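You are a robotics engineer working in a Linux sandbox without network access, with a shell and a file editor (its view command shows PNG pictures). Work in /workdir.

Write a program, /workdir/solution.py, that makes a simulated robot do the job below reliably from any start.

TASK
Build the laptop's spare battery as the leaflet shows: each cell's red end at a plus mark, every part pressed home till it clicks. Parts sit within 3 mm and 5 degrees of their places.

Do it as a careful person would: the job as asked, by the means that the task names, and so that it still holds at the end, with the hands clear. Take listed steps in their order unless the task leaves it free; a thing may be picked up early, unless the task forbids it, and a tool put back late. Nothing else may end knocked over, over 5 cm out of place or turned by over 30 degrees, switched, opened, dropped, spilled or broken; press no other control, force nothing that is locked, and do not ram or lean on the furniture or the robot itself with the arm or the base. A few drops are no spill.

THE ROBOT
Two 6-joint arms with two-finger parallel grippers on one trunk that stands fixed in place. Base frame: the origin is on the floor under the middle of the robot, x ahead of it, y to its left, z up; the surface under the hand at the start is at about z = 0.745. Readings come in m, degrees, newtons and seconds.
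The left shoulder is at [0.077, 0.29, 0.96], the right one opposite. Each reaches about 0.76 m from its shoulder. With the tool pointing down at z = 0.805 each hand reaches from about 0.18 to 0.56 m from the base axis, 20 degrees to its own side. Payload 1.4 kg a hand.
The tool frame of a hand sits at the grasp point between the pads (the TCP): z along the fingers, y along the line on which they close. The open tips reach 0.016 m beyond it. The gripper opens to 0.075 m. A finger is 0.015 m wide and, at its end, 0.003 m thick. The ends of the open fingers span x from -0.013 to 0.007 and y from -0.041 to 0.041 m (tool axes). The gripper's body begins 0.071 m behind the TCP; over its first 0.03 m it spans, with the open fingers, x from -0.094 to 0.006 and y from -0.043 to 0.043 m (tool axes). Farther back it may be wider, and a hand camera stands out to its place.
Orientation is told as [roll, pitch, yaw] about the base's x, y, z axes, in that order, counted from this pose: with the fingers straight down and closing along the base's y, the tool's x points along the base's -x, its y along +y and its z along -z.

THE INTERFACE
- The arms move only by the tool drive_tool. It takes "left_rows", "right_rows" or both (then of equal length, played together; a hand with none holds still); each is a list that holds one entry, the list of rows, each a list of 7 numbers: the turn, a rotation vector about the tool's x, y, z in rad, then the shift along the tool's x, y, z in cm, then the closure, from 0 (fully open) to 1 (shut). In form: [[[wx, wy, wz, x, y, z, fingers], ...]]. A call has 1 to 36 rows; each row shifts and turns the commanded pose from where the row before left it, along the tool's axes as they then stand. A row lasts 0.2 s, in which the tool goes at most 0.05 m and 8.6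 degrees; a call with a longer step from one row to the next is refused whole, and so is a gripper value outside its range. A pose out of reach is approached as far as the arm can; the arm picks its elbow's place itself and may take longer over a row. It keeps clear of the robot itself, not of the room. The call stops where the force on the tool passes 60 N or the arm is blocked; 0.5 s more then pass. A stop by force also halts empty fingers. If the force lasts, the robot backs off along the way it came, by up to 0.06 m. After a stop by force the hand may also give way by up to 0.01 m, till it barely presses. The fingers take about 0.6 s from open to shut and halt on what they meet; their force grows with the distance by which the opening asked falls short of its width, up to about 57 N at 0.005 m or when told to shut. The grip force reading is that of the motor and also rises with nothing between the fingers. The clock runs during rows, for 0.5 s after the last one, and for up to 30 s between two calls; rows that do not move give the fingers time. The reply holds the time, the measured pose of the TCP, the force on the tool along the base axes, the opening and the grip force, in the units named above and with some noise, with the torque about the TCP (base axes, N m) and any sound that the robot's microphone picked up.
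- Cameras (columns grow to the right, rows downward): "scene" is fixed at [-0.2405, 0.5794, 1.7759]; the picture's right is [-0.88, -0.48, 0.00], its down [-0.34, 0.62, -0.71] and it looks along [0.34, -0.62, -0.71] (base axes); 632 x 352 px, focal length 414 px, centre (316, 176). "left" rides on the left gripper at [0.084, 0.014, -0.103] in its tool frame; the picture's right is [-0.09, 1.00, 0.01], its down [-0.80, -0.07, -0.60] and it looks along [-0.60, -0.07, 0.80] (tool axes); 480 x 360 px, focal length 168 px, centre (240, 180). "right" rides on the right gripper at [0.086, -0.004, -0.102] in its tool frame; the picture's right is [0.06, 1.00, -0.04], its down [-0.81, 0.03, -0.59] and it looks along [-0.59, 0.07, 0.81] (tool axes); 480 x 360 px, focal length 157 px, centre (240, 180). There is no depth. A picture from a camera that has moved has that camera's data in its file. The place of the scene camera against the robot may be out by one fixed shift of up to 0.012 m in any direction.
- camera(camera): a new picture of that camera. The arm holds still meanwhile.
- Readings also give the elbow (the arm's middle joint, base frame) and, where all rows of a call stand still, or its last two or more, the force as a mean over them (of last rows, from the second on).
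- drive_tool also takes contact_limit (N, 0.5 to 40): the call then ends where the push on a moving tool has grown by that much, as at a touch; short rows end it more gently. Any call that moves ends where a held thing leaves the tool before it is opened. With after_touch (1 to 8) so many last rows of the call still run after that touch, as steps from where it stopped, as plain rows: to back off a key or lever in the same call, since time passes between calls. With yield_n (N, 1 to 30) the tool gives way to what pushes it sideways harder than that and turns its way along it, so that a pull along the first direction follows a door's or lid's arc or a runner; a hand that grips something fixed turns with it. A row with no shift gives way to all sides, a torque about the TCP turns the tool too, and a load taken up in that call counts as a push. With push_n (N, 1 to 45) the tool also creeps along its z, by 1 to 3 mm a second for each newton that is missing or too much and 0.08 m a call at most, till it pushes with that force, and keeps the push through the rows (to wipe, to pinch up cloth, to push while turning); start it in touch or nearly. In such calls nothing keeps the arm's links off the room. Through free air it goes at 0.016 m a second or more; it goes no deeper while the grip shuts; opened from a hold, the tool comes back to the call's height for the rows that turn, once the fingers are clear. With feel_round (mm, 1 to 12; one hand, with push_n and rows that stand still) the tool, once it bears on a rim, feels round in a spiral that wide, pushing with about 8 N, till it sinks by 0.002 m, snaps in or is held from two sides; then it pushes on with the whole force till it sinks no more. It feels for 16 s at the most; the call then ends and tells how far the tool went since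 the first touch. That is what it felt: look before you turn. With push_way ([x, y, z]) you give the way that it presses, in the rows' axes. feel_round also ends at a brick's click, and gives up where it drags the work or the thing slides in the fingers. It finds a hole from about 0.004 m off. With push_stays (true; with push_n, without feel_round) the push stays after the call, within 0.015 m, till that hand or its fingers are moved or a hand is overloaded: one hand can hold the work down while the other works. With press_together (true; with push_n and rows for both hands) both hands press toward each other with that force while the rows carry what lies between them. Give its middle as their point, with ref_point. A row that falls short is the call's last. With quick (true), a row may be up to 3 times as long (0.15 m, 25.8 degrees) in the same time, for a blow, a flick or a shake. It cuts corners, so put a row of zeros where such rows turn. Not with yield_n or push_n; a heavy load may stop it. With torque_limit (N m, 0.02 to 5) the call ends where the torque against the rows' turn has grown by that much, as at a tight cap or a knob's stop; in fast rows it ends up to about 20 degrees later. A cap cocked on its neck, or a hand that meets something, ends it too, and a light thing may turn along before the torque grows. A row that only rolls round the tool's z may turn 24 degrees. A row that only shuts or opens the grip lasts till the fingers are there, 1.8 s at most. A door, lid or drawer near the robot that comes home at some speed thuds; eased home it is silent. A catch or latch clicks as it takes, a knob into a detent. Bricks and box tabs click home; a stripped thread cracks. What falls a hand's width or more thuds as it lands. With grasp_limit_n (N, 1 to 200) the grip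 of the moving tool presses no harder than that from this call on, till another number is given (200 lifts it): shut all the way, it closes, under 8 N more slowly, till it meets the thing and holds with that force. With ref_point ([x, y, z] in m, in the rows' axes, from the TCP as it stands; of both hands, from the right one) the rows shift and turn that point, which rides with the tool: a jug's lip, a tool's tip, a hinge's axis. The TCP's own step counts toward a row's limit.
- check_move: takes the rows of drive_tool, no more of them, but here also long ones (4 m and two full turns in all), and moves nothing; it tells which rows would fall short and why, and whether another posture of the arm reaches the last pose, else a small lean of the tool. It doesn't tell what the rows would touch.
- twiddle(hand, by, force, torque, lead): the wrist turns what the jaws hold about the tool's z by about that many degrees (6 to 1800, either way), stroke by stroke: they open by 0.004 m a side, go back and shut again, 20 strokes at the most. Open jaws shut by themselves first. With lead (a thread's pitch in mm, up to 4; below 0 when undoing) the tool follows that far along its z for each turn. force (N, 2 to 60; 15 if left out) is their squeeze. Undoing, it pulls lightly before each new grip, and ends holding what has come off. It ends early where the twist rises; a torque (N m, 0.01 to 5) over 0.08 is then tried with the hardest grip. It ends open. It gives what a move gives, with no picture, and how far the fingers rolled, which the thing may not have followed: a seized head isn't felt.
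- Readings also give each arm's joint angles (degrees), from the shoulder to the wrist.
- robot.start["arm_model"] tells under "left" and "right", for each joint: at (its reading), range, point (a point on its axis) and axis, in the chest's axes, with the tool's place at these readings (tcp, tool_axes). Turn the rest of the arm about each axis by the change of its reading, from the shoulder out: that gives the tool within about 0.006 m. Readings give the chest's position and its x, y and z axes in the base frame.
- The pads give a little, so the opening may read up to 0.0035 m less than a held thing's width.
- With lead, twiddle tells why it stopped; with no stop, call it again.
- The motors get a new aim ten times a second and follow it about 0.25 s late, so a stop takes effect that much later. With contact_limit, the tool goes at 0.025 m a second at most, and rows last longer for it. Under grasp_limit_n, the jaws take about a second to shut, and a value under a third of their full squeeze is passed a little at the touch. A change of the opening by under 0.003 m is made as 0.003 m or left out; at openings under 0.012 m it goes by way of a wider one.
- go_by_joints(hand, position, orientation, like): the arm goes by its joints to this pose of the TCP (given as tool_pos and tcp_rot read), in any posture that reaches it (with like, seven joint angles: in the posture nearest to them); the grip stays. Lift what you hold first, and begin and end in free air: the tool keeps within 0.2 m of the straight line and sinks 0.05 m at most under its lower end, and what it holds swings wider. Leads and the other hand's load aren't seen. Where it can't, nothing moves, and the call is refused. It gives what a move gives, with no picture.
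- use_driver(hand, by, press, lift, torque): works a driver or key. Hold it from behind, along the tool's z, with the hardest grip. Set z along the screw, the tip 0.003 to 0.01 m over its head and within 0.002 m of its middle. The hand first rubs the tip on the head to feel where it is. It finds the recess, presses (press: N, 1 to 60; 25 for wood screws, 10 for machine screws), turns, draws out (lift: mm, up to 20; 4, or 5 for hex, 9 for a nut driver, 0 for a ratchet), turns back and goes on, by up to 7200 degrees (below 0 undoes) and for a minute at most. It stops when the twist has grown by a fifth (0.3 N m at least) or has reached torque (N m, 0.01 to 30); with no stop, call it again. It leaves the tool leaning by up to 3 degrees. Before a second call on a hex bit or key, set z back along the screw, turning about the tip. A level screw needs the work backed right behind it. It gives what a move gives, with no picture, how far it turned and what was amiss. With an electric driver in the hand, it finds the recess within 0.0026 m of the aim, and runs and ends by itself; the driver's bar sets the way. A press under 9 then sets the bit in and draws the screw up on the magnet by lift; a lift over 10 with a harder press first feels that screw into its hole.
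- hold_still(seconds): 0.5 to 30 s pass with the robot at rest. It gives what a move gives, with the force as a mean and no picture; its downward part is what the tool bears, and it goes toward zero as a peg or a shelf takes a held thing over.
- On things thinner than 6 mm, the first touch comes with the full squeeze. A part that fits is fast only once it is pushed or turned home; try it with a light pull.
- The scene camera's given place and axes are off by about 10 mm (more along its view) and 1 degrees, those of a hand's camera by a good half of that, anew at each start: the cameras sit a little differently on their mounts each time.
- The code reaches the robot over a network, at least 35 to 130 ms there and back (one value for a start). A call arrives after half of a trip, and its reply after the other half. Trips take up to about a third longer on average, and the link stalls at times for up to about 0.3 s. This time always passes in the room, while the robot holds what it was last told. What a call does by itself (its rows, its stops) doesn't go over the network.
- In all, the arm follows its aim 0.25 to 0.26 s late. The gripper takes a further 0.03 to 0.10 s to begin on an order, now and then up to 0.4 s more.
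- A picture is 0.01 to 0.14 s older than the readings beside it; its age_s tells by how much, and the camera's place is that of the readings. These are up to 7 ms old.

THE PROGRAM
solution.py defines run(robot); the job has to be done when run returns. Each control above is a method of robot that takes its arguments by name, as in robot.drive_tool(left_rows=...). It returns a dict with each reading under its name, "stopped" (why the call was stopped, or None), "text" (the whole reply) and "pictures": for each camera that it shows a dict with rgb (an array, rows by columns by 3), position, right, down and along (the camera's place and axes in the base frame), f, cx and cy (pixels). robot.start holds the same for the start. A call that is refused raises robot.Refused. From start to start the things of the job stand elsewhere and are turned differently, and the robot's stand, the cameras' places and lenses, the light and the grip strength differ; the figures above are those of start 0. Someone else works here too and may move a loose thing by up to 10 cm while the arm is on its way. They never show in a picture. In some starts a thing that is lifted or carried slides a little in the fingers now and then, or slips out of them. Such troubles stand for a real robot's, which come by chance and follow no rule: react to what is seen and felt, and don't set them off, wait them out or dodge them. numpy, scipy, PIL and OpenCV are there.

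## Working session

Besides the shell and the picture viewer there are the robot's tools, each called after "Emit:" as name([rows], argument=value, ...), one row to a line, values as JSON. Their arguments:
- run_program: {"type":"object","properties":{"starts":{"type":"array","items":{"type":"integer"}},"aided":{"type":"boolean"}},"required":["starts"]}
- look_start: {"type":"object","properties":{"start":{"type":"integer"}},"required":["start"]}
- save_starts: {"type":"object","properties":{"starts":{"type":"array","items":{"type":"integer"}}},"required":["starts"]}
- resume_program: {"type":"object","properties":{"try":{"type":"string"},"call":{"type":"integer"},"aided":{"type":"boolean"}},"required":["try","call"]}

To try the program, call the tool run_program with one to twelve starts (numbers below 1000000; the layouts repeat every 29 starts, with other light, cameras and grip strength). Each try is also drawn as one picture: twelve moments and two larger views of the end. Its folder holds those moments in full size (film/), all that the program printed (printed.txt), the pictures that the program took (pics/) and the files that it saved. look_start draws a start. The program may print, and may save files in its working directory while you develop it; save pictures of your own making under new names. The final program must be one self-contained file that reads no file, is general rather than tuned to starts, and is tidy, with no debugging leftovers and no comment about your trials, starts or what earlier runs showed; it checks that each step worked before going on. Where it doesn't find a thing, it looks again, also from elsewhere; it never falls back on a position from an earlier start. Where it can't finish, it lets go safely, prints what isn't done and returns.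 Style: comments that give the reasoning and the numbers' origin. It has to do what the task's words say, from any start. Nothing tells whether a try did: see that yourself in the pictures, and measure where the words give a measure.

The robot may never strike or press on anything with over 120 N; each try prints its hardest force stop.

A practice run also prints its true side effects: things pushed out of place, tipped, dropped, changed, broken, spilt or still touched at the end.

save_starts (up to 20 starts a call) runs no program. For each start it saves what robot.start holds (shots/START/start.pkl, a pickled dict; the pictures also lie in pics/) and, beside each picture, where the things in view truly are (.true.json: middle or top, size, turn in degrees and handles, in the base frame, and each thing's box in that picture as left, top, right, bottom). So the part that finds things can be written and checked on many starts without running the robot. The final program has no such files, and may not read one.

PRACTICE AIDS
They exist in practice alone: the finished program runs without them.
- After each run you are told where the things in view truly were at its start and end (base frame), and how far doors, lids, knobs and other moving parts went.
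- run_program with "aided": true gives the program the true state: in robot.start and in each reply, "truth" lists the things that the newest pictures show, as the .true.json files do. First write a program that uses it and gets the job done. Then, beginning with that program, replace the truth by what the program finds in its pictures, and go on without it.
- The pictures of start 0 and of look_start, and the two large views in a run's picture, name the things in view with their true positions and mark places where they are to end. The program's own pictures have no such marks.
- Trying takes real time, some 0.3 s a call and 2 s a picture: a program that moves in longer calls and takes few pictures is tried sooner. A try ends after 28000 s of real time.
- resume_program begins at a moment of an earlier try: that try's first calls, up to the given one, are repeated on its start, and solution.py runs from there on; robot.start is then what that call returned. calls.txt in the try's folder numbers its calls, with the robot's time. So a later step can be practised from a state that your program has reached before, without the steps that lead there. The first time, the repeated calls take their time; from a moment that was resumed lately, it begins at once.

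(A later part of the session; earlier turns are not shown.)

```bash
cd /workdir; cat src/70_bench.py src/80_job.py
```

```text
# ---------------------------------------------------------------- looking round the bench

# The share of its outline by which an upright thing is known again, with and without its marks in sight.
# Cells in a row and the connector's faces look alike, so these need their marks; glare can hide half the lid.
LEAST_SHARES = {'shell': (.45, .55), 'cell': (.55, np.inf), 'guard board': (.55, .85),
                'connector': (.55, np.inf), 'lid': (.4, .55)}


class Bench:
    """What is known of the things on the bench, and how the arms move over it and look at it."""

    def __init__(self, robot):
        self.arms = Arm(robot, 'left'), Arm(robot, 'right')
        self.calibration = Calibration([arm.model for arm in self.arms])
        self.things, self.seated, self.blocked, self.plus_ends = [], [], [], (1,) * 6
        self.shell, self.lost = None, {}  # lost: the things that have gone missing, by kind
        self.jig = shift([.44, 0, self.board]) @ turn(-90 * DEG * Z)  # straight ahead, till the shell is seen

    @property
    def board(self):
        return self.calibration.board

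    @property
    def unit(self):
        """The length of a millimetre of the shapes."""
        return self.calibration.scale * MM

    def shape_of(self, kind):
        solids = SOLIDS[kind]()
        if kind == 'shell':
            solids = shell_solids(self.plus_ends)
            solids += [(carry(seat, corners) / self.unit, material)
                       for thing, seat in self.seated for _, corners, material in thing.shape.solids]
        return Shape(solids, self.calibration.scale, gap=2. if kind in ('shell', 'lid') else 1.)

    def loose(self, kind):
        return [thing for thing in self.things if thing.kind == kind]

    def besides(self, thing):
        """The known things other than this one or an earlier sighting of it."""
        return [other for other in self.things
                if other.kind != thing.kind or thing.kind == 'cell' and apart(other.pose, thing.pose) > 14 * MM]

    def others(self, thing):
        return [(other.shape, other.pose) for other in self.besides(thing)]

    def touches_shell(self, points, within=2):
        return self.shell.shape.distance(carry(inverse(self.shell.pose), points)) < within * MM

    def learn(self, thing):
        """Note a thing newly seen, and drop the older sightings that it rules out."""
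        self.things = [other for other in self.besides(thing) if other.kind == 'shell'
                       or thing.shape.distance(carry(inverse(thing.pose), [other.pose[:3, 3]])) > 0] + [thing]
        for surplus in self.loose('cell')[::-1][max(0, 6 - len(self.seated)):]:
            self.things.remove(surplus)
        if thing.kind == 'shell':
            self.shell = thing

    # ---- moving over the bench

    def room(self, arm, pose, opening=None):
        """Above zero where the arm reaches the pose with its hand and load clear of trunk and leaflet."""
        leaflet_gap = (self.jig[0, 3] + .19 - arm.outline(pose, opening)[:, 0].max()) / MM
        gap = min(leaflet_gap, arm.body_gap(pose, opening))
        return min(arm.model.margin(pose) - 3, gap / 5)  # a degree is about 5 mm

    def height(self, arm, pose):
        """Millimetres from the board up to the hand and its load."""
        return (arm.outline(pose)[:, 2].min() - self.board) / MM

    def cross(self, arm, goal):
        """Go by way of 50 mm over the board; nothing on it is higher than 35 mm."""
        rise, sink = (max(0, 50 - self.height(arm, pose)) for pose in (arm.pose, goal))
        if rise > 5:
            arm.withdraw(rise)
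        arm.swing(raised(goal, sink), lambda pose: self.room(arm, pose))
        if sink > 0:
            arm.steer(goal)

    def park(self, arm):
        if not arm.parked:
            self.cross(arm, shift([.3, .46 * arm.sign, 1.]) @ FINGERS_DOWN)
            arm.parked = True

    def travel(self, arm, goal):
        if arm.model.margin(goal) < -2:
            raise Trouble(f'the {arm.side} arm does not reach')
        self.park(self.arms[arm is self.arms[0]])
        arm.parked = False
        self.cross(arm, goal)

    def look_at(self, arm, target, distance, yaw, lean=(0, 0)):
        """A view with the target in the free upper half of the picture, from as near to the wish as may be."""
        outward = heading(target - arm.model.base)
        changes = itertools.product(range(-20, 50, 5), range(-180, 180, 10))
        for pitch, spin in sorted(changes, key=lambda change: abs(change[0]) + .6 * abs(change[1])):
            pose = (turn(outward * Z) @ turn(-pitch * DEG * Y) @ turn((arm.sign * yaw + spin) * DEG * Z)
                    @ turn(np.r_[lean, 0] * (arm.sign, 1, 1) * DEG) @ FINGERS_DOWN)
            pose[:3, 3] = target - carry(pose, arm.model.mount[:3, 3] + distance * np.array([-.28, 0, .96]))
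            if self.room(arm, pose) > 0 and self.height(arm, pose) > 36 and arm.body_gap(pose) > 15:
                with contextlib.suppress(Trouble):  # if the arm falls short, the view from there will do
                    self.travel(arm, pose)
                return arm.look()
        raise Trouble('there is no place to look from')

    # ---- recognising things

    def match(self, view, thing, cov):
        others = self.others(thing)
        firsts = thing.pose, seek(view, thing.shape, thing.pose, cov, others)[1]
        fits = [Fit(view, thing.shape, thing.pose, cov, others, first) for first in firsts]
        fit = max(fits, key=lambda fit: fit.share)
        fit.marks = marks_match(view, thing.shape, fit.pose, *MARKS[thing.kind], others)
        return fit

    def watch(self, view, thing, degrees=.3, millimetres=.6):
        """Refine a thing's pose, which may have drifted by about that much.  Tells whether it is still there."""
        fit = self.match(view, thing, thing.cov + doubt(thing.pose, degrees, millimetres))
        note(' watch', view.n, thing.kind, fit.share, fit.marks, step_between(thing.pose, fit.pose) / U)
        with_marks, without = LEAST_SHARES[thing.kind]
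        if fit.share < (with_marks if fit.marks > .3 or thing.pose[2, 2] < .8 else without):
            return False
        thing.pose, thing.cov = fit.pose, fit.cov
        return True

    def places(self, view, kind):
        """Likely places on or near the board (0.8 by 0.3 m) that no known part takes up."""
        taken = [(thing.shape, self.shell.pose @ seat) for thing, seat in self.seated if kind != 'shell']
        taken += [(thing.shape, thing.pose) for thing in self.things if thing.kind not in (kind, 'shell')]
        return [place for place in sweep(view, kind, self.board, self.calibration.scale)
                if (abs(carry(inverse(self.jig), place[:3, 3]) + .04 * Y)[:2] < (.5, .23)).all()
                and all(shape.distance(carry(inverse(pose), [place[:3, 3]])) > 3 * MM for shape, pose in taken)]

    def census(self, view, kind):
        """Note the shell, the lid or the cells in the view.  Tells whether there were any."""
        shape, found = self.shape_of(kind), []
        for place, half_turns in itertools.product(self.places(view, kind)[:8 if kind == 'cell' else 4], (0, 1)):
            guess = frame(place[:3, :3], [*place[:2, 3], self.board - shape.low[2]]) @ turn(np.pi * half_turns * Z)
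            if kind == 'cell' and self.touches_shell([guess[:3, 3]]):  # on a catch it lies about 10 mm higher
                ray = view.camera[:3, 3] - guess[:3, 3]
                guess = shift(ray / ray[2] * 10 * MM) @ guess
            cov = doubt(guess, 3, (6, 6, 12)) if kind == 'shell' else doubt(guess, (.3, 2, 5), (5, 4, 4), guess)
            fit = self.match(view, Thing(kind, shape, guess), cov)
            note(' census', view.n, kind, fit.share, fit.marks, fit.pose[:3, 3] / MM)
            if fit.share > .62 and fit.marks > (.6 if kind != 'shell' else -1 if self.seated else .2):
                found.append(fit)
        for fit in sorted(found, key=lambda fit: fit.share + fit.marks):
            self.learn(Thing(kind, shape, fit.pose, fit.cov))
        return bool(found)

    def levels(self, spot):
        """Heights over the board (mm) at which a part may rest there: also in or on the shell, or on the table."""
        if self.touches_shell([spot + 8 * MM * Z]):
            return 0, 7, 14
        return (0, -12) if abs(carry(inverse(self.jig), spot)[1] + .04) > .13 else (0,)

    def identify(self, arm, kind, place):
        """Look closely at a small part from side after side, till one pose explains the pictures best."""
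        sample = Thing(kind, self.shape_of(kind), place)
        for count, yaw in enumerate((20, -70, 110, -25, 65), 1):
            view = self.look_at(arm, place[:3, 3], .165, yaw)
            if self.touches_shell([place[:3, 3]], 25):
                self.watch(view, self.shell, (.3, .3, 1), (2.5, 2.5, .7))
            if count == 1:
                near = [other for other in self.places(view, kind) if apart(other, place) < 25 * MM]
                spot = np.r_[np.mean([other[:2, 3] for other in near[:2] or [place]], 0), self.board]
                ray = spot - view.camera[:3, 3]
                poses = [sample.resting(up, spot + ray / ray[2] * level * MM, angle * DEG)
                         for up, level, angle in itertools.product(UPS[kind], self.levels(spot), range(0, 360, 30))]
                merits = {Thing(kind, sample.shape, pose, doubt(pose, (2, 2, 10), (6, 6, 5))): 0 for pose in poses}
            for rival in merits:
                fit = self.match(view, rival, rival.cov + doubt(rival.pose, .5, 1.5))
                rival.pose, rival.cov = fit.pose, fit.cov
                sunk = -rival.shape.distance(carry(inverse(fit.pose) @ self.shell.pose, self.shell.shape.points))
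                merits[rival] += (fit.share + fit.marks) * (sunk < 3.5 * MM)  # no wall can run through it
            ranked = []
            for rival in sorted(merits, key=merits.get, reverse=True):
                if all(norm(step_between(rival.pose, other.pose)[:3]) > 20 * DEG for other in ranked):
                    ranked.append(rival)
            if count > 1:  # a single view can mislead, as when a face in shade is darker than the board
                merits = {rival: merits[rival] for rival in ranked[:12]}
            # Which way round it is about its own upright matters only once it has been stood up.
            upright = ranked[0].pose[:3, 2]
            rivals = [rival for rival in ranked[1:12] if upright[2] > .8 or rival.pose[:3, 2] @ upright < .9]
            best, second = merits[ranked[0]], max(map(merits.get, rivals), default=0)
            note(' identify', view.n, kind, np.array([merits[r] for r in ranked[:4]]) * 10, ranked[0].pose[2, :3], ranked[0].pose[:3, 3] / MM)
            if best < .6 * count:
                break
            if count > 1 and best > .7 * count + .25 and best > second + max(.35, 1.1 / count):
                self.learn(ranked[0])
                return True
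        return False

    def lookouts(self, side):
        """Targets and yaws whose views together cover the board's left (1) or right (-1) half."""
        return [(carry(self.jig, (-x * side, y, 0)), yaw)
                for x, y, yaw in ((.28, -.1, 0), (.28, .04, 0), (.34, -.03, 70), (.2, -.06, -50))]

    def search(self, kind, near=None):
        """Look for a loose thing of the kind: round the given point first, then all over the board."""
        def turn_of(candidate):
            """The shell's tabs and marks look like small parts, so they wait, as do places already tried."""
            rank, place = candidate
            rank += 4 * self.touches_shell([place[:3, 3]], 12) + 3 * sum(apart(place, other) < .025 for other in tried)
            return rank - 7 * (last_seen and apart(place, shift(near)) < .04)

        last_seen, tried = near is not None, []
        if not last_seen:  # the cells are laid out to the left of the shell, the other parts to its right
            near = self.lookouts(1 if kind == 'cell' else -1)[0][0]
        near = np.r_[near[:2], self.board]
        lookouts = sorted(self.lookouts(1) + self.lookouts(-1), key=lambda lookout: norm(lookout[0] - near))
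        for target, yaw in [(near, 20), (near - .09 * X, 20), (near + .09 * X, 20), *lookouts]:
            arm = next((arm for arm in self.arms if arm.held), self.arms[int(target[1] < 0)])
            with contextlib.suppress(Trouble):  # a view that can't be had is left out
                view = self.look_at(arm, target, .3, yaw)
                if kind in ('guard board', 'connector'):
                    for _, place in sorted(enumerate(self.places(view, kind)), key=turn_of)[:2]:
                        if self.identify(arm, kind, place):
                            return
                        tried.append(place)
                elif self.census(view, kind) and (kind != 'cell' or len(self.loose(kind) + self.seated) >= 6):
                    return
        if kind != 'cell' or not self.loose(kind):
            raise Trouble(f'no {kind} was found')

    # ---- calibrating

    def sight(self, view, thing, degrees, millimetres):
        """Add a view of a thing at rest to the calibration.  Tells whether it was there."""
        fit = self.match(view, thing, doubt(thing.pose, degrees, millimetres))
        note(' sight', view.n, thing.kind, fit.share, fit.marks)
        if fit.share > .55:
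            self.calibration.add(view, thing, fit)
        return fit.share > .55

    def measure_fingers(self, views):
        """The fingers stay put in the picture, so the brighter values of many views show them on a clean ground."""
        view = copy.copy(views[-1])
        view.rgb = np.percentile([other.rgb for other in views], 75, axis=0).astype('f4')
        shape, view.fingers = view.fingers, Shape([block((0, 2), (0, 2), (-300, -302), FINGER)])
        cov = doubt(view.tool, .4, (3, 3, 6), view.camera)
        fit = Fit(view, shape, view.tool, cov, first=seek(view, shape, view.tool, cov, tries=4000)[1])
        note('fingers', fit.share, step_between(view.tool, fit.pose)[3:] / MM)
        self.calibration.add_fingers(view, fit)

    def calibrate(self, arm):
        """View the shell from postures that differ in every joint, then the parts on the arm's own side."""
        views = []
        for yaw, distance, *lean in ((35, .29, 0, 0), (60, .2, 0, -15), (100, .2, 15, 0), (70, .18, -15, -20),
                                     (20, .18, 20, 15), (-20, .21, -20, -25), (-50, .17, 0, 0), (-95, .19, 15, 10),
                                     (-55, .19, 0, -30)):
            view = self.look_at(arm, self.shell.pose[:3, 3], distance, yaw, lean)
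            if not self.sight(view, self.shell, *((2, 6) if views else (3, 16))) and self.census(view, 'shell'):
                self.sight(view, self.shell, 1, 2)
            self.calibration.solve(2)
            views.append(view)
        self.measure_fingers(views)
        self.calibration.solve()
        kind = 'cell' if arm.sign > 0 else 'lid'
< truncated lines 260-501 >
... merits[fit] = fit.share - handicap
        fit = max(merits, key=merits.get)
        note(' held', view.n, *[each.share for each in merits], list(merits).index(fit), step_between(thing.pose, fit.pose) / U)
        if fit.share > .45:  # glare can hide most of the outline
            thing.pose, thing.cov, arm.hold = fit.pose, fit.cov, inverse(view.tool) @ fit.pose
        return view

    def pick(self, thing, grip, roll):
        """Take the thing up.  If it sticks in the shell and that comes along, lower both again and say no."""
        arm = grip.arm
        for slack in (14, 9, 5):
            goal, opening = grip.tool_at(thing.pose, roll), grip.width + slack * MM
            if self.clearance(thing, goal, opening) > 2 and self.room(arm, goal, opening) > 0:
                break
        arm.set_opening(grip.width + slack * MM)
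        self.travel(arm, raised(grip.tool_at(thing.pose, roll), 50))
        self.confirm(arm.look(), thing, (.5, .5, 3), (3, 3, 1))
        arm.descend(grip.tool_at(thing.pose, roll), (30, 20))
        self.confirm(arm.look(), thing)
        note('  z', (thing.pose[2, 3] - self.board) / self.unit)
        goal = grip.tool_at(thing.pose, roll)
        arm.descend(goal, (12,))
        arm.settle(raised(goal, 12), slack / 6)
        arm.descend(goal, (5, 1))
        arm.settle(goal, 1.5)
        for _ in range(3):
            arm.set_opening(0, grasp_limit_n=40)
            note(' grip', arm.opening / MM, grip.width / MM, step_between(goal, arm.pose) / U)
            if arm.opening < grip.width + 1.5 * MM:
                break
            arm.set_opening(grip.width + slack * MM)  # the tips met a rail beside the thing: try a little higher
            arm.creep_up(1.5)
        if not -3.5 * MM < arm.opening - grip.width < 1.5 * MM:  # the pads give by up to 3.5 mm
            arm.set_opening(grip.width + slack * MM)
            self.forget(thing)
            raise Trouble(f'the fingers did not close on the {thing.kind}')
        # The pads centre the thing and square it; along them it stays as it lay.
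        miss = step_between(arm.pose, goal) * (0, 1, 0, 1, 0, 1)
        arm.held, arm.grip, arm.hold = thing, grip, stepped(np.eye(4), miss) @ inverse(grip.tool)
        thing.cov = doubt(arm.hold, (.7, 2, .7), (1.5, .6, .6))
        if self.touches_shell(carry(thing.pose, thing.shape.points)):
            arm.withdraw(14)
            if not self.watch(arm.look(), self.shell, (.2, .2, 1), (3, 3, .5)) and thing.kind != 'lid':
                arm.lower(goal)
                return False
        arm.withdraw(45)
        self.watch_held(arm)
        return True

    def release(self, arm, slack):
        thing = arm.held
        thing.pose, arm.held = arm.pose @ arm.hold, None
        thing.cov = doubt(thing.pose, 2, 1.5)
        with contextlib.suppress(Trouble):
            arm.ease_off()
        arm.set_opening(arm.grip.width + slack * MM)
        if arm.opening < arm.grip.width + (slack - 1) * MM:  # spread against the walls, they would lift the shell
            arm.set_opening((arm.opening + arm.grip.width) / 2)
        arm.withdraw(22, Z - arm.pose[2, 1] * arm.pose[:3, 1])  # along the pads, so that they hook nothing

    def set_down(self, arm, spot):
        thing = arm.held
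        tool, tipping = release_pose(thing, spot, arm.hold)
        self.travel(arm, raised(tool, 25))
        arm.descend(tool, (10, 4, 1))
        arm.settle(tool, 3)
        if arm.pose[2, 3] > tool[2, 3] + 9 * MM:  # the lowest part stands 13 mm high
            self.blocked.append(spot)
            raise Trouble(f'something is in the way of the {thing.kind}')
        if tipping:  # it will have to be seen how it has come to lie
            self.forget(thing)
        self.release(arm, 12)
        thing.pose, thing.cov = spot, doubt(spot, (.5, .5, 4), (4, 4, 1))

    def find_seat(self, view, millimetres):
        """Follow the shell, which slides about in its jig but keeps its height."""
        shell = self.shell
        shell.cov = shell.cov + doubt(shell.pose, (.2, .2, millimetres / 3), (millimetres, millimetres, .5))
        if not self.watch(view, shell, 0, 0) and not self.watch(view, shell, 2, 5):
            self.lost['shell'] = shell
            raise Trouble('the shell is not where it was')

    def tuck_in(self, arm, tuck, beyond):
        """One try at laying the held thing into its pocket.  Gives the height (mm) over its seat at which it rests."""
        def goal(*place):
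            return self.shell.pose @ tuck.pose(*place) @ inverse(arm.hold)

        def offset():
            return step_between(self.shell.pose @ tuck.seat, arm.pose @ arm.hold)

        covers = arm.held.kind == 'lid'  # from right above, the lid hides the shell
        above = goal(tuck.clear + 23, -3)
        asides = [shift(covers * y * self.shell.pose[:3, 1]) @ above for y in (-.075, .075)]
        self.travel(arm, max(asides, key=lambda pose: min(-1, self.room(arm, pose))))
        self.find_seat(self.watch_held(arm), 2.5)
        if covers:
            arm.line(above)
        arm.descend(goal(tuck.clear, -3), (16, 10))
        view = self.watch_held(arm)
        if not covers:
            self.find_seat(view, .6)
        arm.settle(goal(tuck.clear + 5, -3), .8)
        note('  over', tuck.way, offset() / U, tell(self, arm.held, tuck.seat))
        arm.descend(goal(tuck.dipped, -3), (6, 3, 0, -1))
        note('  dip', tuck.dipped, offset()[3:] / MM, arm.force, tell(self, arm.held, tuck.seat))
        for _ in range(5):
            arm.steer(goal(tuck.dipped + 1, beyond), 2.5)
        note('  drawn', offset()[3:] / MM, arm.force, tell(self, arm.held, tuck.seat))
        arm.lower(goal(tuck.catch, beyond, arm.held.kind != 'cell'))  # a slanting cell is too long for its bay
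        note('  low', offset()[3:] / MM, arm.force, tell(self, arm.held, tuck.seat))
        arm.level(goal(0, 0, 0))
        self.bear_down(arm, 5)
        note('  level', offset() / U, arm.force, tell(self, arm.held, tuck.seat))
        height = offset()[5] / MM
        if arm.held.kind == 'connector':  # on the rim it would stand only 2.5 mm higher, so look as well
            self.find_seat(self.watch_held(arm), 2.5)
            note('  seen', offset() / U, tell(self, arm.held, tuck.seat))
            height += 2.5 * (norm(offset()[3:5]) > 2 * MM)
        return height

    def insert(self, arm, tucks):
        """Lay the held thing into its pocket, drawing it farther, and to the other side, at each new try."""
        beyond = 2.5 if arm.held.kind == 'cell' else 3.5
        for attempt, tuck in zip(range(6), itertools.cycle(tucks)):
            if self.tuck_in(arm, tuck, beyond + attempt / 2) < tuck.catch + 2.5 + attempt / 2 or self.clicked():
                return
        raise Trouble(f'the {arm.held.kind} did not go into its pocket')

    def bear_down(self, arm, newtons):
        """The connector's pocket has only a low sill at the front, so the grip keeps it against the back wall."""
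        back = min(6, .5 * newtons) if arm.held and arm.held.kind == 'connector' else 0
        arm.push(newtons, -back * self.shell.pose[:3, 0])

    def push_home(self, arm, most):
        with contextlib.suppress(Trouble):  # a stop means that the arm can push no harder
            for newtons in range(12, most + 1, 10):
                if not self.clicked():
                    self.bear_down(arm, newtons)
                    note('  push', newtons, arm.force, tell(self, *self.now))

    def push_and_release(self, arm, tuck):
        thing = arm.held
        try:
            if thing.kind != 'cell':  # the fingertips beside a cell would meet the walls first
                self.push_home(arm, 42)
                if not self.clicked():  # the soft wrist bends under the push: ease off and set it straight
                    self.bear_down(arm, 4)
                    arm.level(self.shell.pose @ tuck.pose(0) @ inverse(arm.hold))
                    self.push_home(arm, 52)
        finally:  # once pushed, the thing may stick, so it is never pulled back
            self.release(arm, 5)
            thing.pose = self.shell.pose @ tuck.pose(tuck.catch)

    def lies_in(self, thing, seat):
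        """Whether the thing lies the right way round in its pocket, if not yet home."""
        local = inverse(self.shell.pose @ seat) @ thing.pose
        note('  lies', thing.kind, step_between(np.eye(4), local) / U, tell(self, thing, seat))
        x, y, height = local[:3, 3] / MM
        if thing.kind == 'cell':  # with an end on a tab, it would be 13.8 mm high there
            return local[0, 0] > .985 and np.hypot(x / 2, y) < 3 and height + 32 * abs(local[2, 0]) < 12.5
        return local.diagonal().min() > .985 and np.hypot(x, y) < 3 and height < CATCH[thing.kind] + 4

    def press(self, thing, seat):
        """Press on the thing's top with the fingertips, harder and harder, till it clicks."""
        width, catch, costs = {'cell': 6, 'lid': 30}.get(thing.kind, 9) * MM, CATCH[thing.kind], {}
        pose = raised(self.shell.pose @ seat, catch)
        for arm, way, tilt in itertools.product(self.arms, (1, -1), SLIGHT_TILTS):
            grip = Grip(arm, way * Y, Z, width, thing.shape.high[2], 0, tilt)
            cost, roll = self.best_roll(thing, grip, pose)
            tool = grip.tool_at(pose, roll)
            detour = norm(step_between(arm.pose, tool)[:3]) / 2 + arm.parked
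            costs[grip, roll] = cost + abs(tilt) / 2 + weakness(arm, tool) + detour
        grip, roll = min(costs, key=costs.get)
        note('PRESS', costs[grip, roll], grip.arm.side, tilt_of(grip.tool_at(pose)), roll)
        if costs[grip, roll] == np.inf:
            raise Trouble(f'no hand can press the {thing.kind} home')
        arm = grip.arm
        self.travel(arm, raised(grip.tool_at(self.shell.pose @ seat, roll), 30))
        for most in (22, 32, 32, 52, 52) if thing.kind == 'cell' else (52, 52):
            view = arm.look()
            if thing.kind != 'lid':
                local = inverse(self.shell.pose) @ thing.pose
                self.find_seat(view, 2.5)
                thing.pose = self.shell.pose @ local
            self.confirm(view, thing, 3, 2)
            if not self.lies_in(thing, seat):
                raise Trouble(f'the {thing.kind} lies askew')
            # A thing that has tipped wedges under a press on its middle, but comes free under one on its high end.
            slope = (inverse(self.shell.pose) @ thing.pose)[2, 0]
            spot = X * np.sign(slope) * (abs(slope) * thing.shape.high[0] > 2 * MM) * .6 * thing.shape.high
            goal = grip.tool_at(self.shell.pose @ seat @ shift(spot), roll)
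            arm.set_opening(0 if roll and thing.kind != 'cell' else width)  # leaning, only one tip meets a flat top
            arm.descend(goal, (catch + 12, catch + 6))
            arm.settle(raised(goal, catch + 4), 1)
            arm.lower(raised(goal, catch))
            note('  touch', spot[0] / MM, step_between(goal, arm.pose) / U, tell(self, thing, seat))
            self.push_home(arm, most)
            arm.withdraw(30)
            if self.clicked():
                return
            arm.set_opening(.035)
        raise Trouble(f'the {thing.kind} did not click home')

    def clicked(self):
        return sum(arm.clicks for arm in self.arms) > 0

    def put_away(self, arm):
        """Set down what the hand holds, wherever that is easiest."""
        thing = arm.held
        if thing and arm.opening < arm.grip.width - 5 * MM:
            thing.pose, arm.held = arm.pose @ arm.hold, None
            self.forget(thing)
        elif thing:
            spots = [spot for up in UPS[thing.kind] for spot in self.spots(thing, up)]
            self.set_down(arm, min(spots, key=lambda spot: self.release_effort(thing, arm.grip, spot)))
            self.forget(thing)  # it may have been misjudged, so it is to be recognised afresh

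    def advance(self, kind, seat):
        """One move toward having a part of that kind in the seat."""
        for arm in self.arms:
            self.put_away(arm)
        missing = [each for each in ('shell', kind) if each in self.lost or not self.loose(each)]
        for each in missing:
            self.search(each, self.lost.pop(each).pose[:3, 3] if each in self.lost else None)
        thing = self.handiest(self.lying_at(kind, seat) or self.loose(kind), seat)
        self.now = thing, seat  # note(
        if missing and self.lying_at(kind, seat):  # just found there, it may be in its pocket already
            return self.press(thing, seat)
        grip, roll, tucks, spot = self.plan(thing, seat)
        if self.pick(thing, grip, roll):
            if spot is not None:
                return self.set_down(grip.arm, spot)
            self.insert(grip.arm, tucks)
        self.push_and_release(grip.arm, Tuck(thing, seat, 0 * X, 0))
        if not self.clicked():
            self.press(thing, seat)

    def lying_at(self, kind, seat):
        return [thing for thing in self.loose(kind) if apart(thing.pose, self.shell.pose @ seat) < .04]

    def install(self, kind, seat):
        for arm in self.arms:
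            arm.clicks = 0
        failures, self.failed_grips, self.last_grip = [], [], 0
        for _ in range(10):
            try:
                self.advance(kind, seat)
            except Trouble as trouble:
                note('TROUBLE', ROBOT.n, trouble)
                failures.append(str(trouble))
                self.failed_grips.append(self.last_grip)
                if len(failures) > 3: raise  # note(
            if self.clicked():
                break
        else:
            raise Trouble('; '.join(dict.fromkeys(failures)))
        for arm in self.arms:
            if arm.held:
                self.release(arm, 5)
        self.things = [thing for thing in self.things if thing not in self.lying_at(kind, seat)]
        self.seated.append((Thing(kind, self.shape_of(kind), seat), seat))
        self.shell.shape = self.shape_of('shell')
        for arm in self.arms:
            if not arm.parked and kind != 'lid':  # with the hand empty, the view of the shell is at its best
                arm.set_opening(.04)
                self.watch(arm.look(), self.shell, (.3, .3, 1), (2.5, 2.5, .7))

    def build(self):
        for kind, seat in self.seats()[len(self.seated):]:
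            note('=====', kind, checkpoint(self))
            self.install(kind, seat)

    def clear_hands(self):
        for arm in sorted(self.arms, key=lambda arm: arm.held is None):
            for step in (self.put_away, self.put_away, self.park):
                with contextlib.suppress(Trouble):
                    step(arm)


def run(robot):
    job = Job(robot)
    try:
        job.survey()
        job.build()
        print('The battery is built: every part has clicked home.')
    except Trouble as trouble:
        print(f'Stopped: {trouble}.  Not fitted:', ', '.join(kind for kind, _ in job.seats()[len(job.seated):]))
    job.clear_hands()
```

```bash
cd /workdir; cat src/10_geometry.py src/20_shapes.py src/30_vision.py
```

```text
"""Builds the six-cell laptop battery: two rows of cells, guard board, connector, lid.

The pockets leave about 0.5 mm of play, while the hands lie millimetres and degrees from where
they are read.  So the program first calibrates both arms against what the hand cameras see, then
places every part by fitting its outline and the shell's in one picture, and leaves the last
fraction of a millimetre to touch.  A part counts as done only when it has been heard to click.

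Poses are 4 x 4 matrices in the base frame, in metres and radians; shapes are given in mm.
"""
import contextlib
import copy
import functools
import itertools

import cv2
import numpy as np
from scipy.spatial import ConvexHull
from scipy.spatial.transform import Rotation

MM = 1e-3
DEG = np.pi / 180
X, Y, Z = np.eye(3)
norm = np.linalg.norm


class Trouble(Exception):
    """A step did not work out."""


# ---------------------------------------------------------------- geometry

def skew(v):
    return np.array([[0, -v[2], v[1]], [v[2], 0, -v[0]], [-v[1], v[0], 0]])


def frame(axes, origin):
    pose = np.eye(4)
    pose[:3, :3], pose[:3, 3] = axes, origin
    return pose


def shift(by):
    return frame(np.eye(3), by)


def turn(vector):
    """The turn by a rotation vector, as a pose."""
    angle, k = norm(vector) + 1e-12, skew(vector)
    return frame(np.eye(3) + np.sin(angle) / angle * k + (1 - np.cos(angle)) / angle**2 * k @ k, 0)


def inverse(pose):
    return frame(pose[:3, :3].T, -pose[:3, :3].T @ pose[:3, 3])


def carry(pose, points):
    return np.asarray(points) @ pose[:3, :3].T + pose[:3, 3]


def turned(pose, vector):
    """The pose turned about its own origin by a rotation vector in base axes."""
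    return frame(turn(vector)[:3, :3] @ pose[:3, :3], pose[:3, 3])


def stepped(pose, step):
    """The pose after a small step (turn, then shift) in its own axes."""
    return pose @ frame(turn(step[:3])[:3, :3], step[3:])


def step_between(a, b):
    change = inverse(a) @ b
    return np.r_[Rotation.from_matrix(change[:3, :3]).as_rotvec(), change[:3, 3]]


def straight(start, end, angle, length):
    """Poses on the way to the end, no farther apart than that angle and length."""
    step = step_between(start, end)
    count = int(max(norm(step[:3]) / angle, norm(step[3:]) / length)) + 1
    return [stepped(start, step * (n + 1) / count) for n in range(count)]


def adjoint(pose):
    """Takes a small step in the pose's axes to the same motion in its parent's."""
    axes = pose[:3, :3]
    return np.block([[axes, np.zeros((3, 3))], [skew(pose[:3, 3]) @ axes, axes]])


def doubt(pose, degrees, millimetres, axes=np.eye(4)):
    """Covariance of a step of the pose, from standard deviations about and along the given axes."""
    root = np.kron(np.eye(2), pose[:3, :3].T @ axes[:3, :3])
    root = root * np.r_[np.ones(3) * degrees * DEG, np.ones(3) * millimetres * MM]
    return root @ root.T


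def heading(vector):
    return np.arctan2(vector[1], vector[0])


def wrapped(angle):
    return (angle + np.pi) % (2 * np.pi) - np.pi


def apart(a, b):
    """Level distance between two poses."""
    return norm(a[:2, 3] - b[:2, 3])


def raised(pose, millimetres):
    return shift(Z * millimetres * MM) @ pose


FINGERS_DOWN = frame(np.diag([-1, 1, -1]), 0)  # the tool at roll = pitch = yaw = 0


# ---------------------------------------------------------------- shapes
# All sizes were measured in close-up pictures and hold for a shell 248 mm long.  The whole kit
# is larger or smaller by one common factor, which the calibration finds.

# Each material has a key: the direction in RGB along which it stands out from those listed
# before it.  Keys of coloured materials nearly sum to zero, so shadows hardly affect them.  The
# can mirrors the room and may have any colour.
GROUND, CAN, BLACK, FINGER, PALE, WHITE, CREAM, SLOT, GREEN, GOLD, PURPLE, RED = range(12)
KEYS = np.array([(0, 0, 0), (0, 0, 0), (-.6, -1, -.75), (-1, -1, -1), (1, 1, 1), (1, 1, 1),
                 (1, .2, .3), (-1, -1, -1), (-1, 1, -.8), (1, -.5, 0), (.5, -1, .6), (1, -.6, -.6)])
KEYS /= norm(KEYS, axis=1, keepdims=True) + 1e-12

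TAB_X = -122.6 + 69.2 * np.arange(4)  # the contact tabs; a cell lies between two of them
ROW_Y = 12.57


def block(xs, ys, zs, material):
    return np.array(list(itertools.product(xs, ys, zs)), float), material


def about(middle, half):
    return middle - half, middle + half


def rod(sections, material):
    angles = np.arange(24) * 15 * DEG
    return np.array([(x, radius * np.cos(a), radius * np.sin(a)) for x, radius in sections for a in angles]), material


def cell_bays():
    """Middles of the cells' bays in the shell, in the leaflet's order: the far row comes first."""
    return [((a + b) / 2, y) for y in (ROW_Y, -ROW_Y) for a, b in zip(TAB_X, TAB_X[1:])]


def shell_solids(plus_ends=(1,) * 6):
    """Origin under its middle, x toward the connector.  plus_ends: where each bay's plus mark is."""
    wall, across, end = (0, 11), (-24, 24), TAB_X[3]
    black = [((-124, 124), (-24.9, 24.9), (0, 2.4)), ((-124, end), (-3.15, 3.15), wall),
             ((105.2, 107.7), across, wall), ((86.4, 105.2), (-20.4, 20.4), (0, 5.5)),
             ((122.6, 124), (-11.4, 11.4), (0, 4.7))]
    black += [(about(x, 1.5), across, wall) for x in TAB_X]
    for xs, inner in (((-124, end), 22), ((end, 107.7), 20.4), ((107.7, 124), 11.4)):
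        black += [(xs, (side * inner, side * 24.9), wall) for side in (1, -1)]
    solids = [block(*sizes, BLACK) for sizes in black]
    for x, y in itertools.product(TAB_X, (ROW_Y, -ROW_Y)):  # a tab's sides mirror the dark floor
        solids += [block(about(x, 1.5), about(y, 6), (11, 15.4), BLACK),
                   block(about(x, 1.6), about(y, 6), (15.4, 16.2), PALE)]
    for (x, y), way in zip(cell_bays(), plus_ends):
        solids += [block(about(x + 24 * way, 6.2), about(y, 1.5), (2, 2.45), RED),
                   block(about(x + 24 * way, 1.5), about(y, 6.2), (2, 2.45), RED),
                   block(about(x - 25 * way, 5.2), about(y, 1.5), (2, 2.45), WHITE)]
    return solids


def cell_solids():
    """The parts have their origins in their middles, and the shell's axes once they are seated."""
    return [rod([(-32.1, 8.1), (-32, 8.1)], GROUND),  # the bare minus end mirrors the board
            rod([(-32, 8.1), (-31.3, 9.1), (22.3, 9.1)], PURPLE), rod([(22.3, 9.1), (32.6, 9.1)], RED)]


def guard_solids():
    pads = [block(about(x, 1.3), about(y, 1.3), (-6, -5.6), GOLD) for x, y in ((-2, 14.6), (1.7, 15.8), (3, 10.8))]
    can = block((-6, 6), (-9.8, 9.8), (-5.65, 7.1), CAN)
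    return [block((-8.95, 8.95), (-20, 20), (-7.3, -5.65), GREEN), can, *pads]


def connector_solids():
    slots = [block((1, 7.2), about(y, .5), (-3, 8.9), SLOT) for y in 3 * np.arange(-2.5, 3)]
    return [block((-7.15, 7.15), (-11, 11), (-8.85, 8.85), CREAM), *slots]


def lid_solids():
    """Its label looks the same either way round, so only the arrow is of the marks' white."""
    arrow = [(x, y, z) for x, y in ((99.3, 9.4), (99.3, -9.4), (118.4, 0)) for z in (8, 8.8)]
    return [block((-126.75, 126.75), (-27.65, 27.65), (-8.7, 8.7), BLACK),
            block((-86, 25.8), (-18.5, 18.5), (8, 8.8), PALE), (np.array(arrow), WHITE)]


TIP = 16 * MM  # from the TCP to the fingertips
# Sections of a finger in tool axes: z, x of the edge toward the camera, thickness, x of the other edge.
FINGER_SECTIONS = [(16, 4.1, 1.8, -4.1), (12.6, 8.1, 2, -7.5), (3.6, 6.8, 4.6, -15.7), (-8.4, 6.2, 6.9, -23.4),
                   (-22.4, 7.8, 10.8, -32.3), (-36.4, 7.1, 17.5, -41.2), (-50.4, 7.4, 23, -49.6)]


def finger_solids(opening):
    solids = []
    for side in (1, -1):
        rings = [[(near + 1, 0, z), (near, thick, z), (far + 1, 1.5, z), (far, 0, z)]
                 for z, near, thick, far in FINGER_SECTIONS]
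        rings = (np.array(rings) + Y * opening / MM / 2) * (1, side, 1)
        solids += [(np.vstack(pair), FINGER) for pair in zip(rings, rings[1:])]
    return solids


class Shape:
    """A union of convex solids, with sample points every `gap` mm along their edges."""

    def __init__(self, solids, scale=1., gap=1.):
        self.solids, points, along, normals = [], [], [], []
        for corners, material in solids:
            hull = ConvexHull(corners)
            planes = hull.equations.round(5) + 0.
            self.solids.append((np.unique(planes, axis=0) * (1, 1, 1, scale * MM), corners * scale * MM, material))
            for (i, k), j in np.ndenumerate(hull.neighbors):
                a, b = corners[np.delete(hull.simplices[i], k)]
                if j > i and planes[i, :3] @ planes[j, :3] < .9999 and norm(b - a) > 1.5:
                    count = max(1, int(norm(b - a) / gap))
                    points += [a + (b - a) * (n + .5) / count for n in range(count)]
                    along += [(b - a) / norm(b - a)] * count
                    normals += [planes[[i, j], :3]] * count
        self.points, self.along, self.normals = np.array(points) * scale * MM, np.array(along), np.array(normals)
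        self.low, self.high = self.points.min(0), self.points.max(0)
        self.corners = np.array(list(itertools.product(*zip(self.low, self.high))))
        self.scale, self.gap = scale, gap * MM

    def distance(self, points):
        """About how far the nearest of the points (in the shape's frame) lies outside."""
        return min((points @ planes[:, :3].T + planes[:, 3]).max(1).min() for planes, _, _ in self.solids)


# ---------------------------------------------------------------- fitting shapes to pictures

class View:
    """One picture of a hand camera, with the arm's state when it was taken."""

    def __init__(self, arm, picture):
        self.arm, self.joints, self.play = arm, arm.joints, arm.play
        self.rgb, self.focal = picture['rgb'].astype('f4'), picture['f']
        self.centre = np.array([picture['cx'], picture['cy']]) - .5
        self.fingers = Shape(finger_solids(arm.opening))
        self.place()

    def place(self):
        """Take the poses of tool and camera from the arm's present calibration."""
        self.tool = self.arm.model.true_pose(self.joints, self.play)
        self.camera = self.tool @ self.arm.model.mount
        self.inward = inverse(self.camera)

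    def pixels(self, points):
        seen = carry(self.inward, points)
        return seen[..., :2] / np.maximum(seen[..., 2:], MM) * self.focal + self.centre

    def rays(self, pixels):
        """Base directions through the pixels, of unit depth."""
        return (pixels - self.centre) / self.focal @ self.camera[:3, :2].T + self.camera[:3, 2]

    def inside(self, pixels):
        return (abs(pixels - self.centre) < self.centre - 4).all(-1)

    def colours(self, pixels, image=None):
        """Interpolated colours at a 2-D array of pixels."""
        return cv2.remap(self.rgb if image is None else image, pixels.astype('f4'), None,
                         cv2.INTER_LINEAR, borderMode=cv2.BORDER_REPLICATE)

    def trace(self, scene, pixels):
        """Depth, material, normal and owner of what the pixels show of the (shape, pose) list."""
        flat = pixels.reshape(-1, 2)
        rays, (columns, rows) = self.rays(flat), flat.T.copy()
        depth, normal = np.full(len(flat), 9.), np.zeros((len(flat), 3))
        material, owner = np.full(len(flat), GROUND), np.full(len(flat), -1)
        for number, (shape, pose) in enumerate([*scene, (self.fingers, self.tool)]):
            eye = carry(inverse(pose), self.camera[:3, 3])
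            for planes, corners, stuff in shape.solids:
                box = self.pixels(carry(pose, corners))
                low, high = box.min(0), box.max(0)
                i = np.flatnonzero((columns > low[0]) & (columns < high[0]) & (rows > low[1]) & (rows < high[1]))
                if len(i):
                    normals = planes[:, :3] @ pose[:3, :3].T
                    slope = rays[i] @ normals.T + 1e-12
                    meets = -(planes[:, :3] @ eye + planes[:, 3]) / slope
                    entries = np.where(slope < 0, meets, 0)
                    entry = entries.max(1)
                    hit = (entry > 0) & (entry < np.minimum(np.where(slope > 0, meets, 9).min(1), depth[i]))
                    i = i[hit]
                    depth[i], material[i], owner[i] = entry[hit], stuff, number
                    normal[i] = normals[entries[hit].argmax(1)]
        return [a.reshape(pixels.shape[:-1] + a.shape[1:]) for a in (depth, material, normal, owner)]


class Outline:
    """The edge points of a shape that a view should show, and how the colour changes across each."""

    def __init__(self, view, shape, pose, others=()):
        self.view, self.pose = view, pose
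        eye = carry(inverse(pose), view.camera[:3, 3])
        facing = np.einsum('nkj,nj->nk', shape.normals, eye - shape.points) > 0
        smooth = (shape.normals[:, 0] * shape.normals[:, 1]).sum(1) > .9
        pixels = view.pixels(carry(pose, shape.points))
        keep = facing.any(1) & ~(smooth & facing.all(1)) & view.inside(pixels)
        points, pixels = shape.points[keep], pixels[keep]
        along = view.pixels(carry(pose, points + shape.along[keep] * shape.gap)) - pixels
        spacing = norm(along, axis=1) + 1e-9
        across = along[:, ::-1] * (-1, 1) / spacing[:, None]

        # An edge is of use if nothing hides it and no edge as strong runs within 1.5 px of it.
        probes = pixels + np.array([-1.5, -.15, .15, 1.5])[:, None, None] * across
        depth, material, normal, owner = view.trace([(shape, pose), *others], probes)
        before, after = material[1], material[2]
        step = (np.diff(view.rays(probes) * depth[..., None], axis=0) * normal[1:]).sum(2)
        folded = (normal[1:] * normal[:-1]).sum(2) < .7
        rank = np.where(material[1:] != material[:-1], 1 + (np.maximum(material[1:], material[:-1]) >= GREEN),
                        (folded | (abs(step) > MM)) & np.isin(material[1:], (BLACK, CAN, CREAM)))
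        keep = (rank[1] > np.maximum(rank[0], rank[2])) & (owner[1:3] == 0).any(0)
        keep &= depth[1:3].min(0) > carry(view.inward @ pose, points)[:, 2] - 3 * MM
        lesser, greater = np.minimum(before, after), np.maximum(before, after)
        keep &= (lesser != BLACK) | (greater != FINGER)

        # The dark green is brighter than black, and a pocket's floor is darker than its rim.  A fold
        # may go either way, as the light falls.
        change = KEYS[greater] + .6 * KEYS[WHITE] * ((lesser == BLACK) & (greater == GREEN))[:, None]
        change *= np.sign(after - before)[:, None]
        rim = (before == after) & ~folded[1]
        change[rim] = KEYS[WHITE] * np.sign(step[1, rim, None])
        self.points, self.pixels, self.across, self.change = points[keep], pixels[keep], across[keep], change[keep]
        self.weight = np.minimum(1, spacing[keep])  # no more than one vote to a pixel
        self.signed = self.change.any(1)
        self.usable = self.weight.sum() > 12

    def contrast(self, before, after):
        """How much pairs of colours (..., point, RGB) differ as expected: in levels, and for their brightness."""
        levels = np.where(self.signed, ((after - before) * self.change).sum(-1), .6 * norm(after - before, axis=-1))
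        return levels, levels * 160 / ((after + before).mean(-1) + 30)

    def scores(self, steps):
        """How well the picture bears the outline out after each of the steps, up to 1."""
        moved = self.points @ Rotation.from_rotvec(steps[:, :3]).as_matrix().transpose(0, 2, 1) + steps[:, None, 3:]
        pixels = self.view.pixels(carry(self.pose, moved))
        strength = self.contrast(*[self.view.colours(pixels + side * self.across) for side in (-1.5, 1.5)])[1]
        return strength / (abs(strength) + 15) @ self.weight / self.weight.sum()

    def thin_out(self, count):
        keep = np.random.default_rng(0).permutation(len(self.points))[:count]
        for name in ('points', 'pixels', 'across', 'change', 'weight', 'signed'):
            setattr(self, name, getattr(self, name)[keep])

    def edges(self, reach):
        """The picture's edge within `reach` px of each point, to a fraction of a pixel, and its weight."""
        offsets = np.arange(-reach - 1.5, reach + 1.6, .5)
        line = self.pixels + offsets[:, None, None] * self.across
        profile = np.mean([self.view.colours(line + k * self.across[:, ::-1] * (1, -1)) for k in (-.8, 0, .8)], 0)
        slope, strength = self.contrast((profile[1:-3] + profile[:-4]) / 2, (profile[4:] + profile[3:-1]) / 2)
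        left, peak, right, strength, offsets = slope[:-2], slope[1:-1], slope[2:], strength[1:-1], offsets[3:-3]
        merit = (peak > left) * (peak >= right) * (strength > 3) * np.sqrt(abs(strength))
        merit = merit * np.exp(-.7 * (offsets[:, None] / reach)**2)
        best = merit.argmax(0), np.arange(len(self.points))
        left, peak, right = left[best], peak[best], right[best]
        offset = offsets[best[0]] + np.clip(.25 * (left - right) / np.minimum(left - 2 * peak + right, -1e-6), -1, 1)
        weight = np.clip(strength[best] / 20, 0, 1) * (merit[best] > 0) * self.weight
        return self.pixels + offset[:, None] * self.across, weight


def seek(view, shape, pose, cov, others=(), tries=1500):
    """Coarse match: sample poses from the doubt, then ever closer round the best.  Gives (score, pose)."""
    outline = Outline(view, shape, pose, others)
    if not outline.usable:
        return 0, pose
    outline.thin_out(160)
    random, root, best = np.random.default_rng(0), np.linalg.cholesky(cov), np.zeros((1, 6))
    for width, count in ((1, tries), (.35, tries // 3), (.15, tries // 4), (.06, tries // 6)):
        draws = np.vstack([best, best[np.arange(count) % len(best)] + width * random.normal(size=(count, 6))])
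        scores = outline.scores(draws @ root.T) - .002 * (draws**2).sum(1)
        best = draws[np.argsort(-scores)[:6]]
    return scores.max(), stepped(pose, root @ best[0])


class Fit:
    """Fine match: the pose that lays the outline on the picture's edges, given a guess and its doubt.

    `share` is the part of the outline that was found, `information` what the picture alone tells.
    """

    EDGE_ERROR = 1.2  # px; edges are found to 0.3 px, but some 15 neighbours share each error

    def __init__(self, view, shape, guess, cov, others=(), first=None, reaches=(4, 3, 2, 1.5)):
        self.pose = guess if first is None else first
        self.share, self.cov, self.information = 0, cov, np.zeros((6, 6))
        trust = np.linalg.inv(cov)
        for reach in reaches:
            outline = Outline(view, shape, self.pose, others)
            if not outline.usable:
                return
            edges, weight = outline.edges(reach)
            for _ in range(4):
                local = view.inward @ self.pose
                seen = carry(local, outline.points)
                miss = ((edges - view.pixels(carry(self.pose, outline.points))) * outline.across).sum(1)
                pull = np.c_[outline.across, -(outline.across * seen[:, :2]).sum(1) / seen[:, 2]]
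                pull = pull * view.focal / seen[:, 2:] @ local[:3, :3]
                slope = np.c_[np.cross(outline.points, pull), pull]
                weighted = slope.T * weight / (1 + (miss / (.3 * reach))**2) / self.EDGE_ERROR**2
                self.information = weighted @ slope
                self.cov = np.linalg.inv(self.information + trust)
                self.pose = stepped(self.pose, self.cov @ (weighted @ miss + trust @ step_between(self.pose, guess)))
        self.share = outline.weight[(weight > 0) & (abs(miss) < .8)].sum() / outline.weight.sum()


def marks_match(view, shape, pose, mark, base, others=()):
    """Correlation of the picture with the marks (slots, pads, label) that the pose puts on the base material."""
    box = view.pixels(carry(pose, shape.corners))
    low, high = np.clip([box.min(0), box.max(0) + 1], 0, 2 * view.centre).astype(int)
    if (high - low).min() < 4:
        return 0
    step = max(.5, norm(high - low) / 200)
    fine = np.dstack(np.meshgrid(*[np.arange(a, b, step) for a, b in zip(low, high)]))
    _, material, normal, owner = view.trace([(shape, pose), *others], fine)
    expected = cv2.GaussianBlur(((material == mark) & (owner == 0)).astype('f4'), (0, 0), 1.5)
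    both = np.dstack([expected, np.log(view.colours(fine) + 15) @ KEYS[mark]])
    pairs = [np.zeros((1, 2))]
    for axis in range(3):  # each face has its own brightness, and shadows: take out the local mean
        face = (abs(normal @ pose[:3, :3]).argmax(2) == axis) & np.isin(material, (mark, base)) & (owner == 0)
        face = cv2.morphologyEx(face.astype('f4'), cv2.MORPH_CLOSE, np.ones((3, 3)))
        face = cv2.erode(face, np.ones((5, 5)), borderValue=0) > 0
        total = cv2.GaussianBlur(np.dstack([both, face]) * face[..., None], (0, 0), norm(face.shape) / 10)[face]
        pairs.append(both[face] - total[:, :2] / total[:, 2:])
    expected, seen = np.vstack(pairs).T
    return expected @ seen / (norm(expected) + .5) / (norm(seen) + 1e-6)
```

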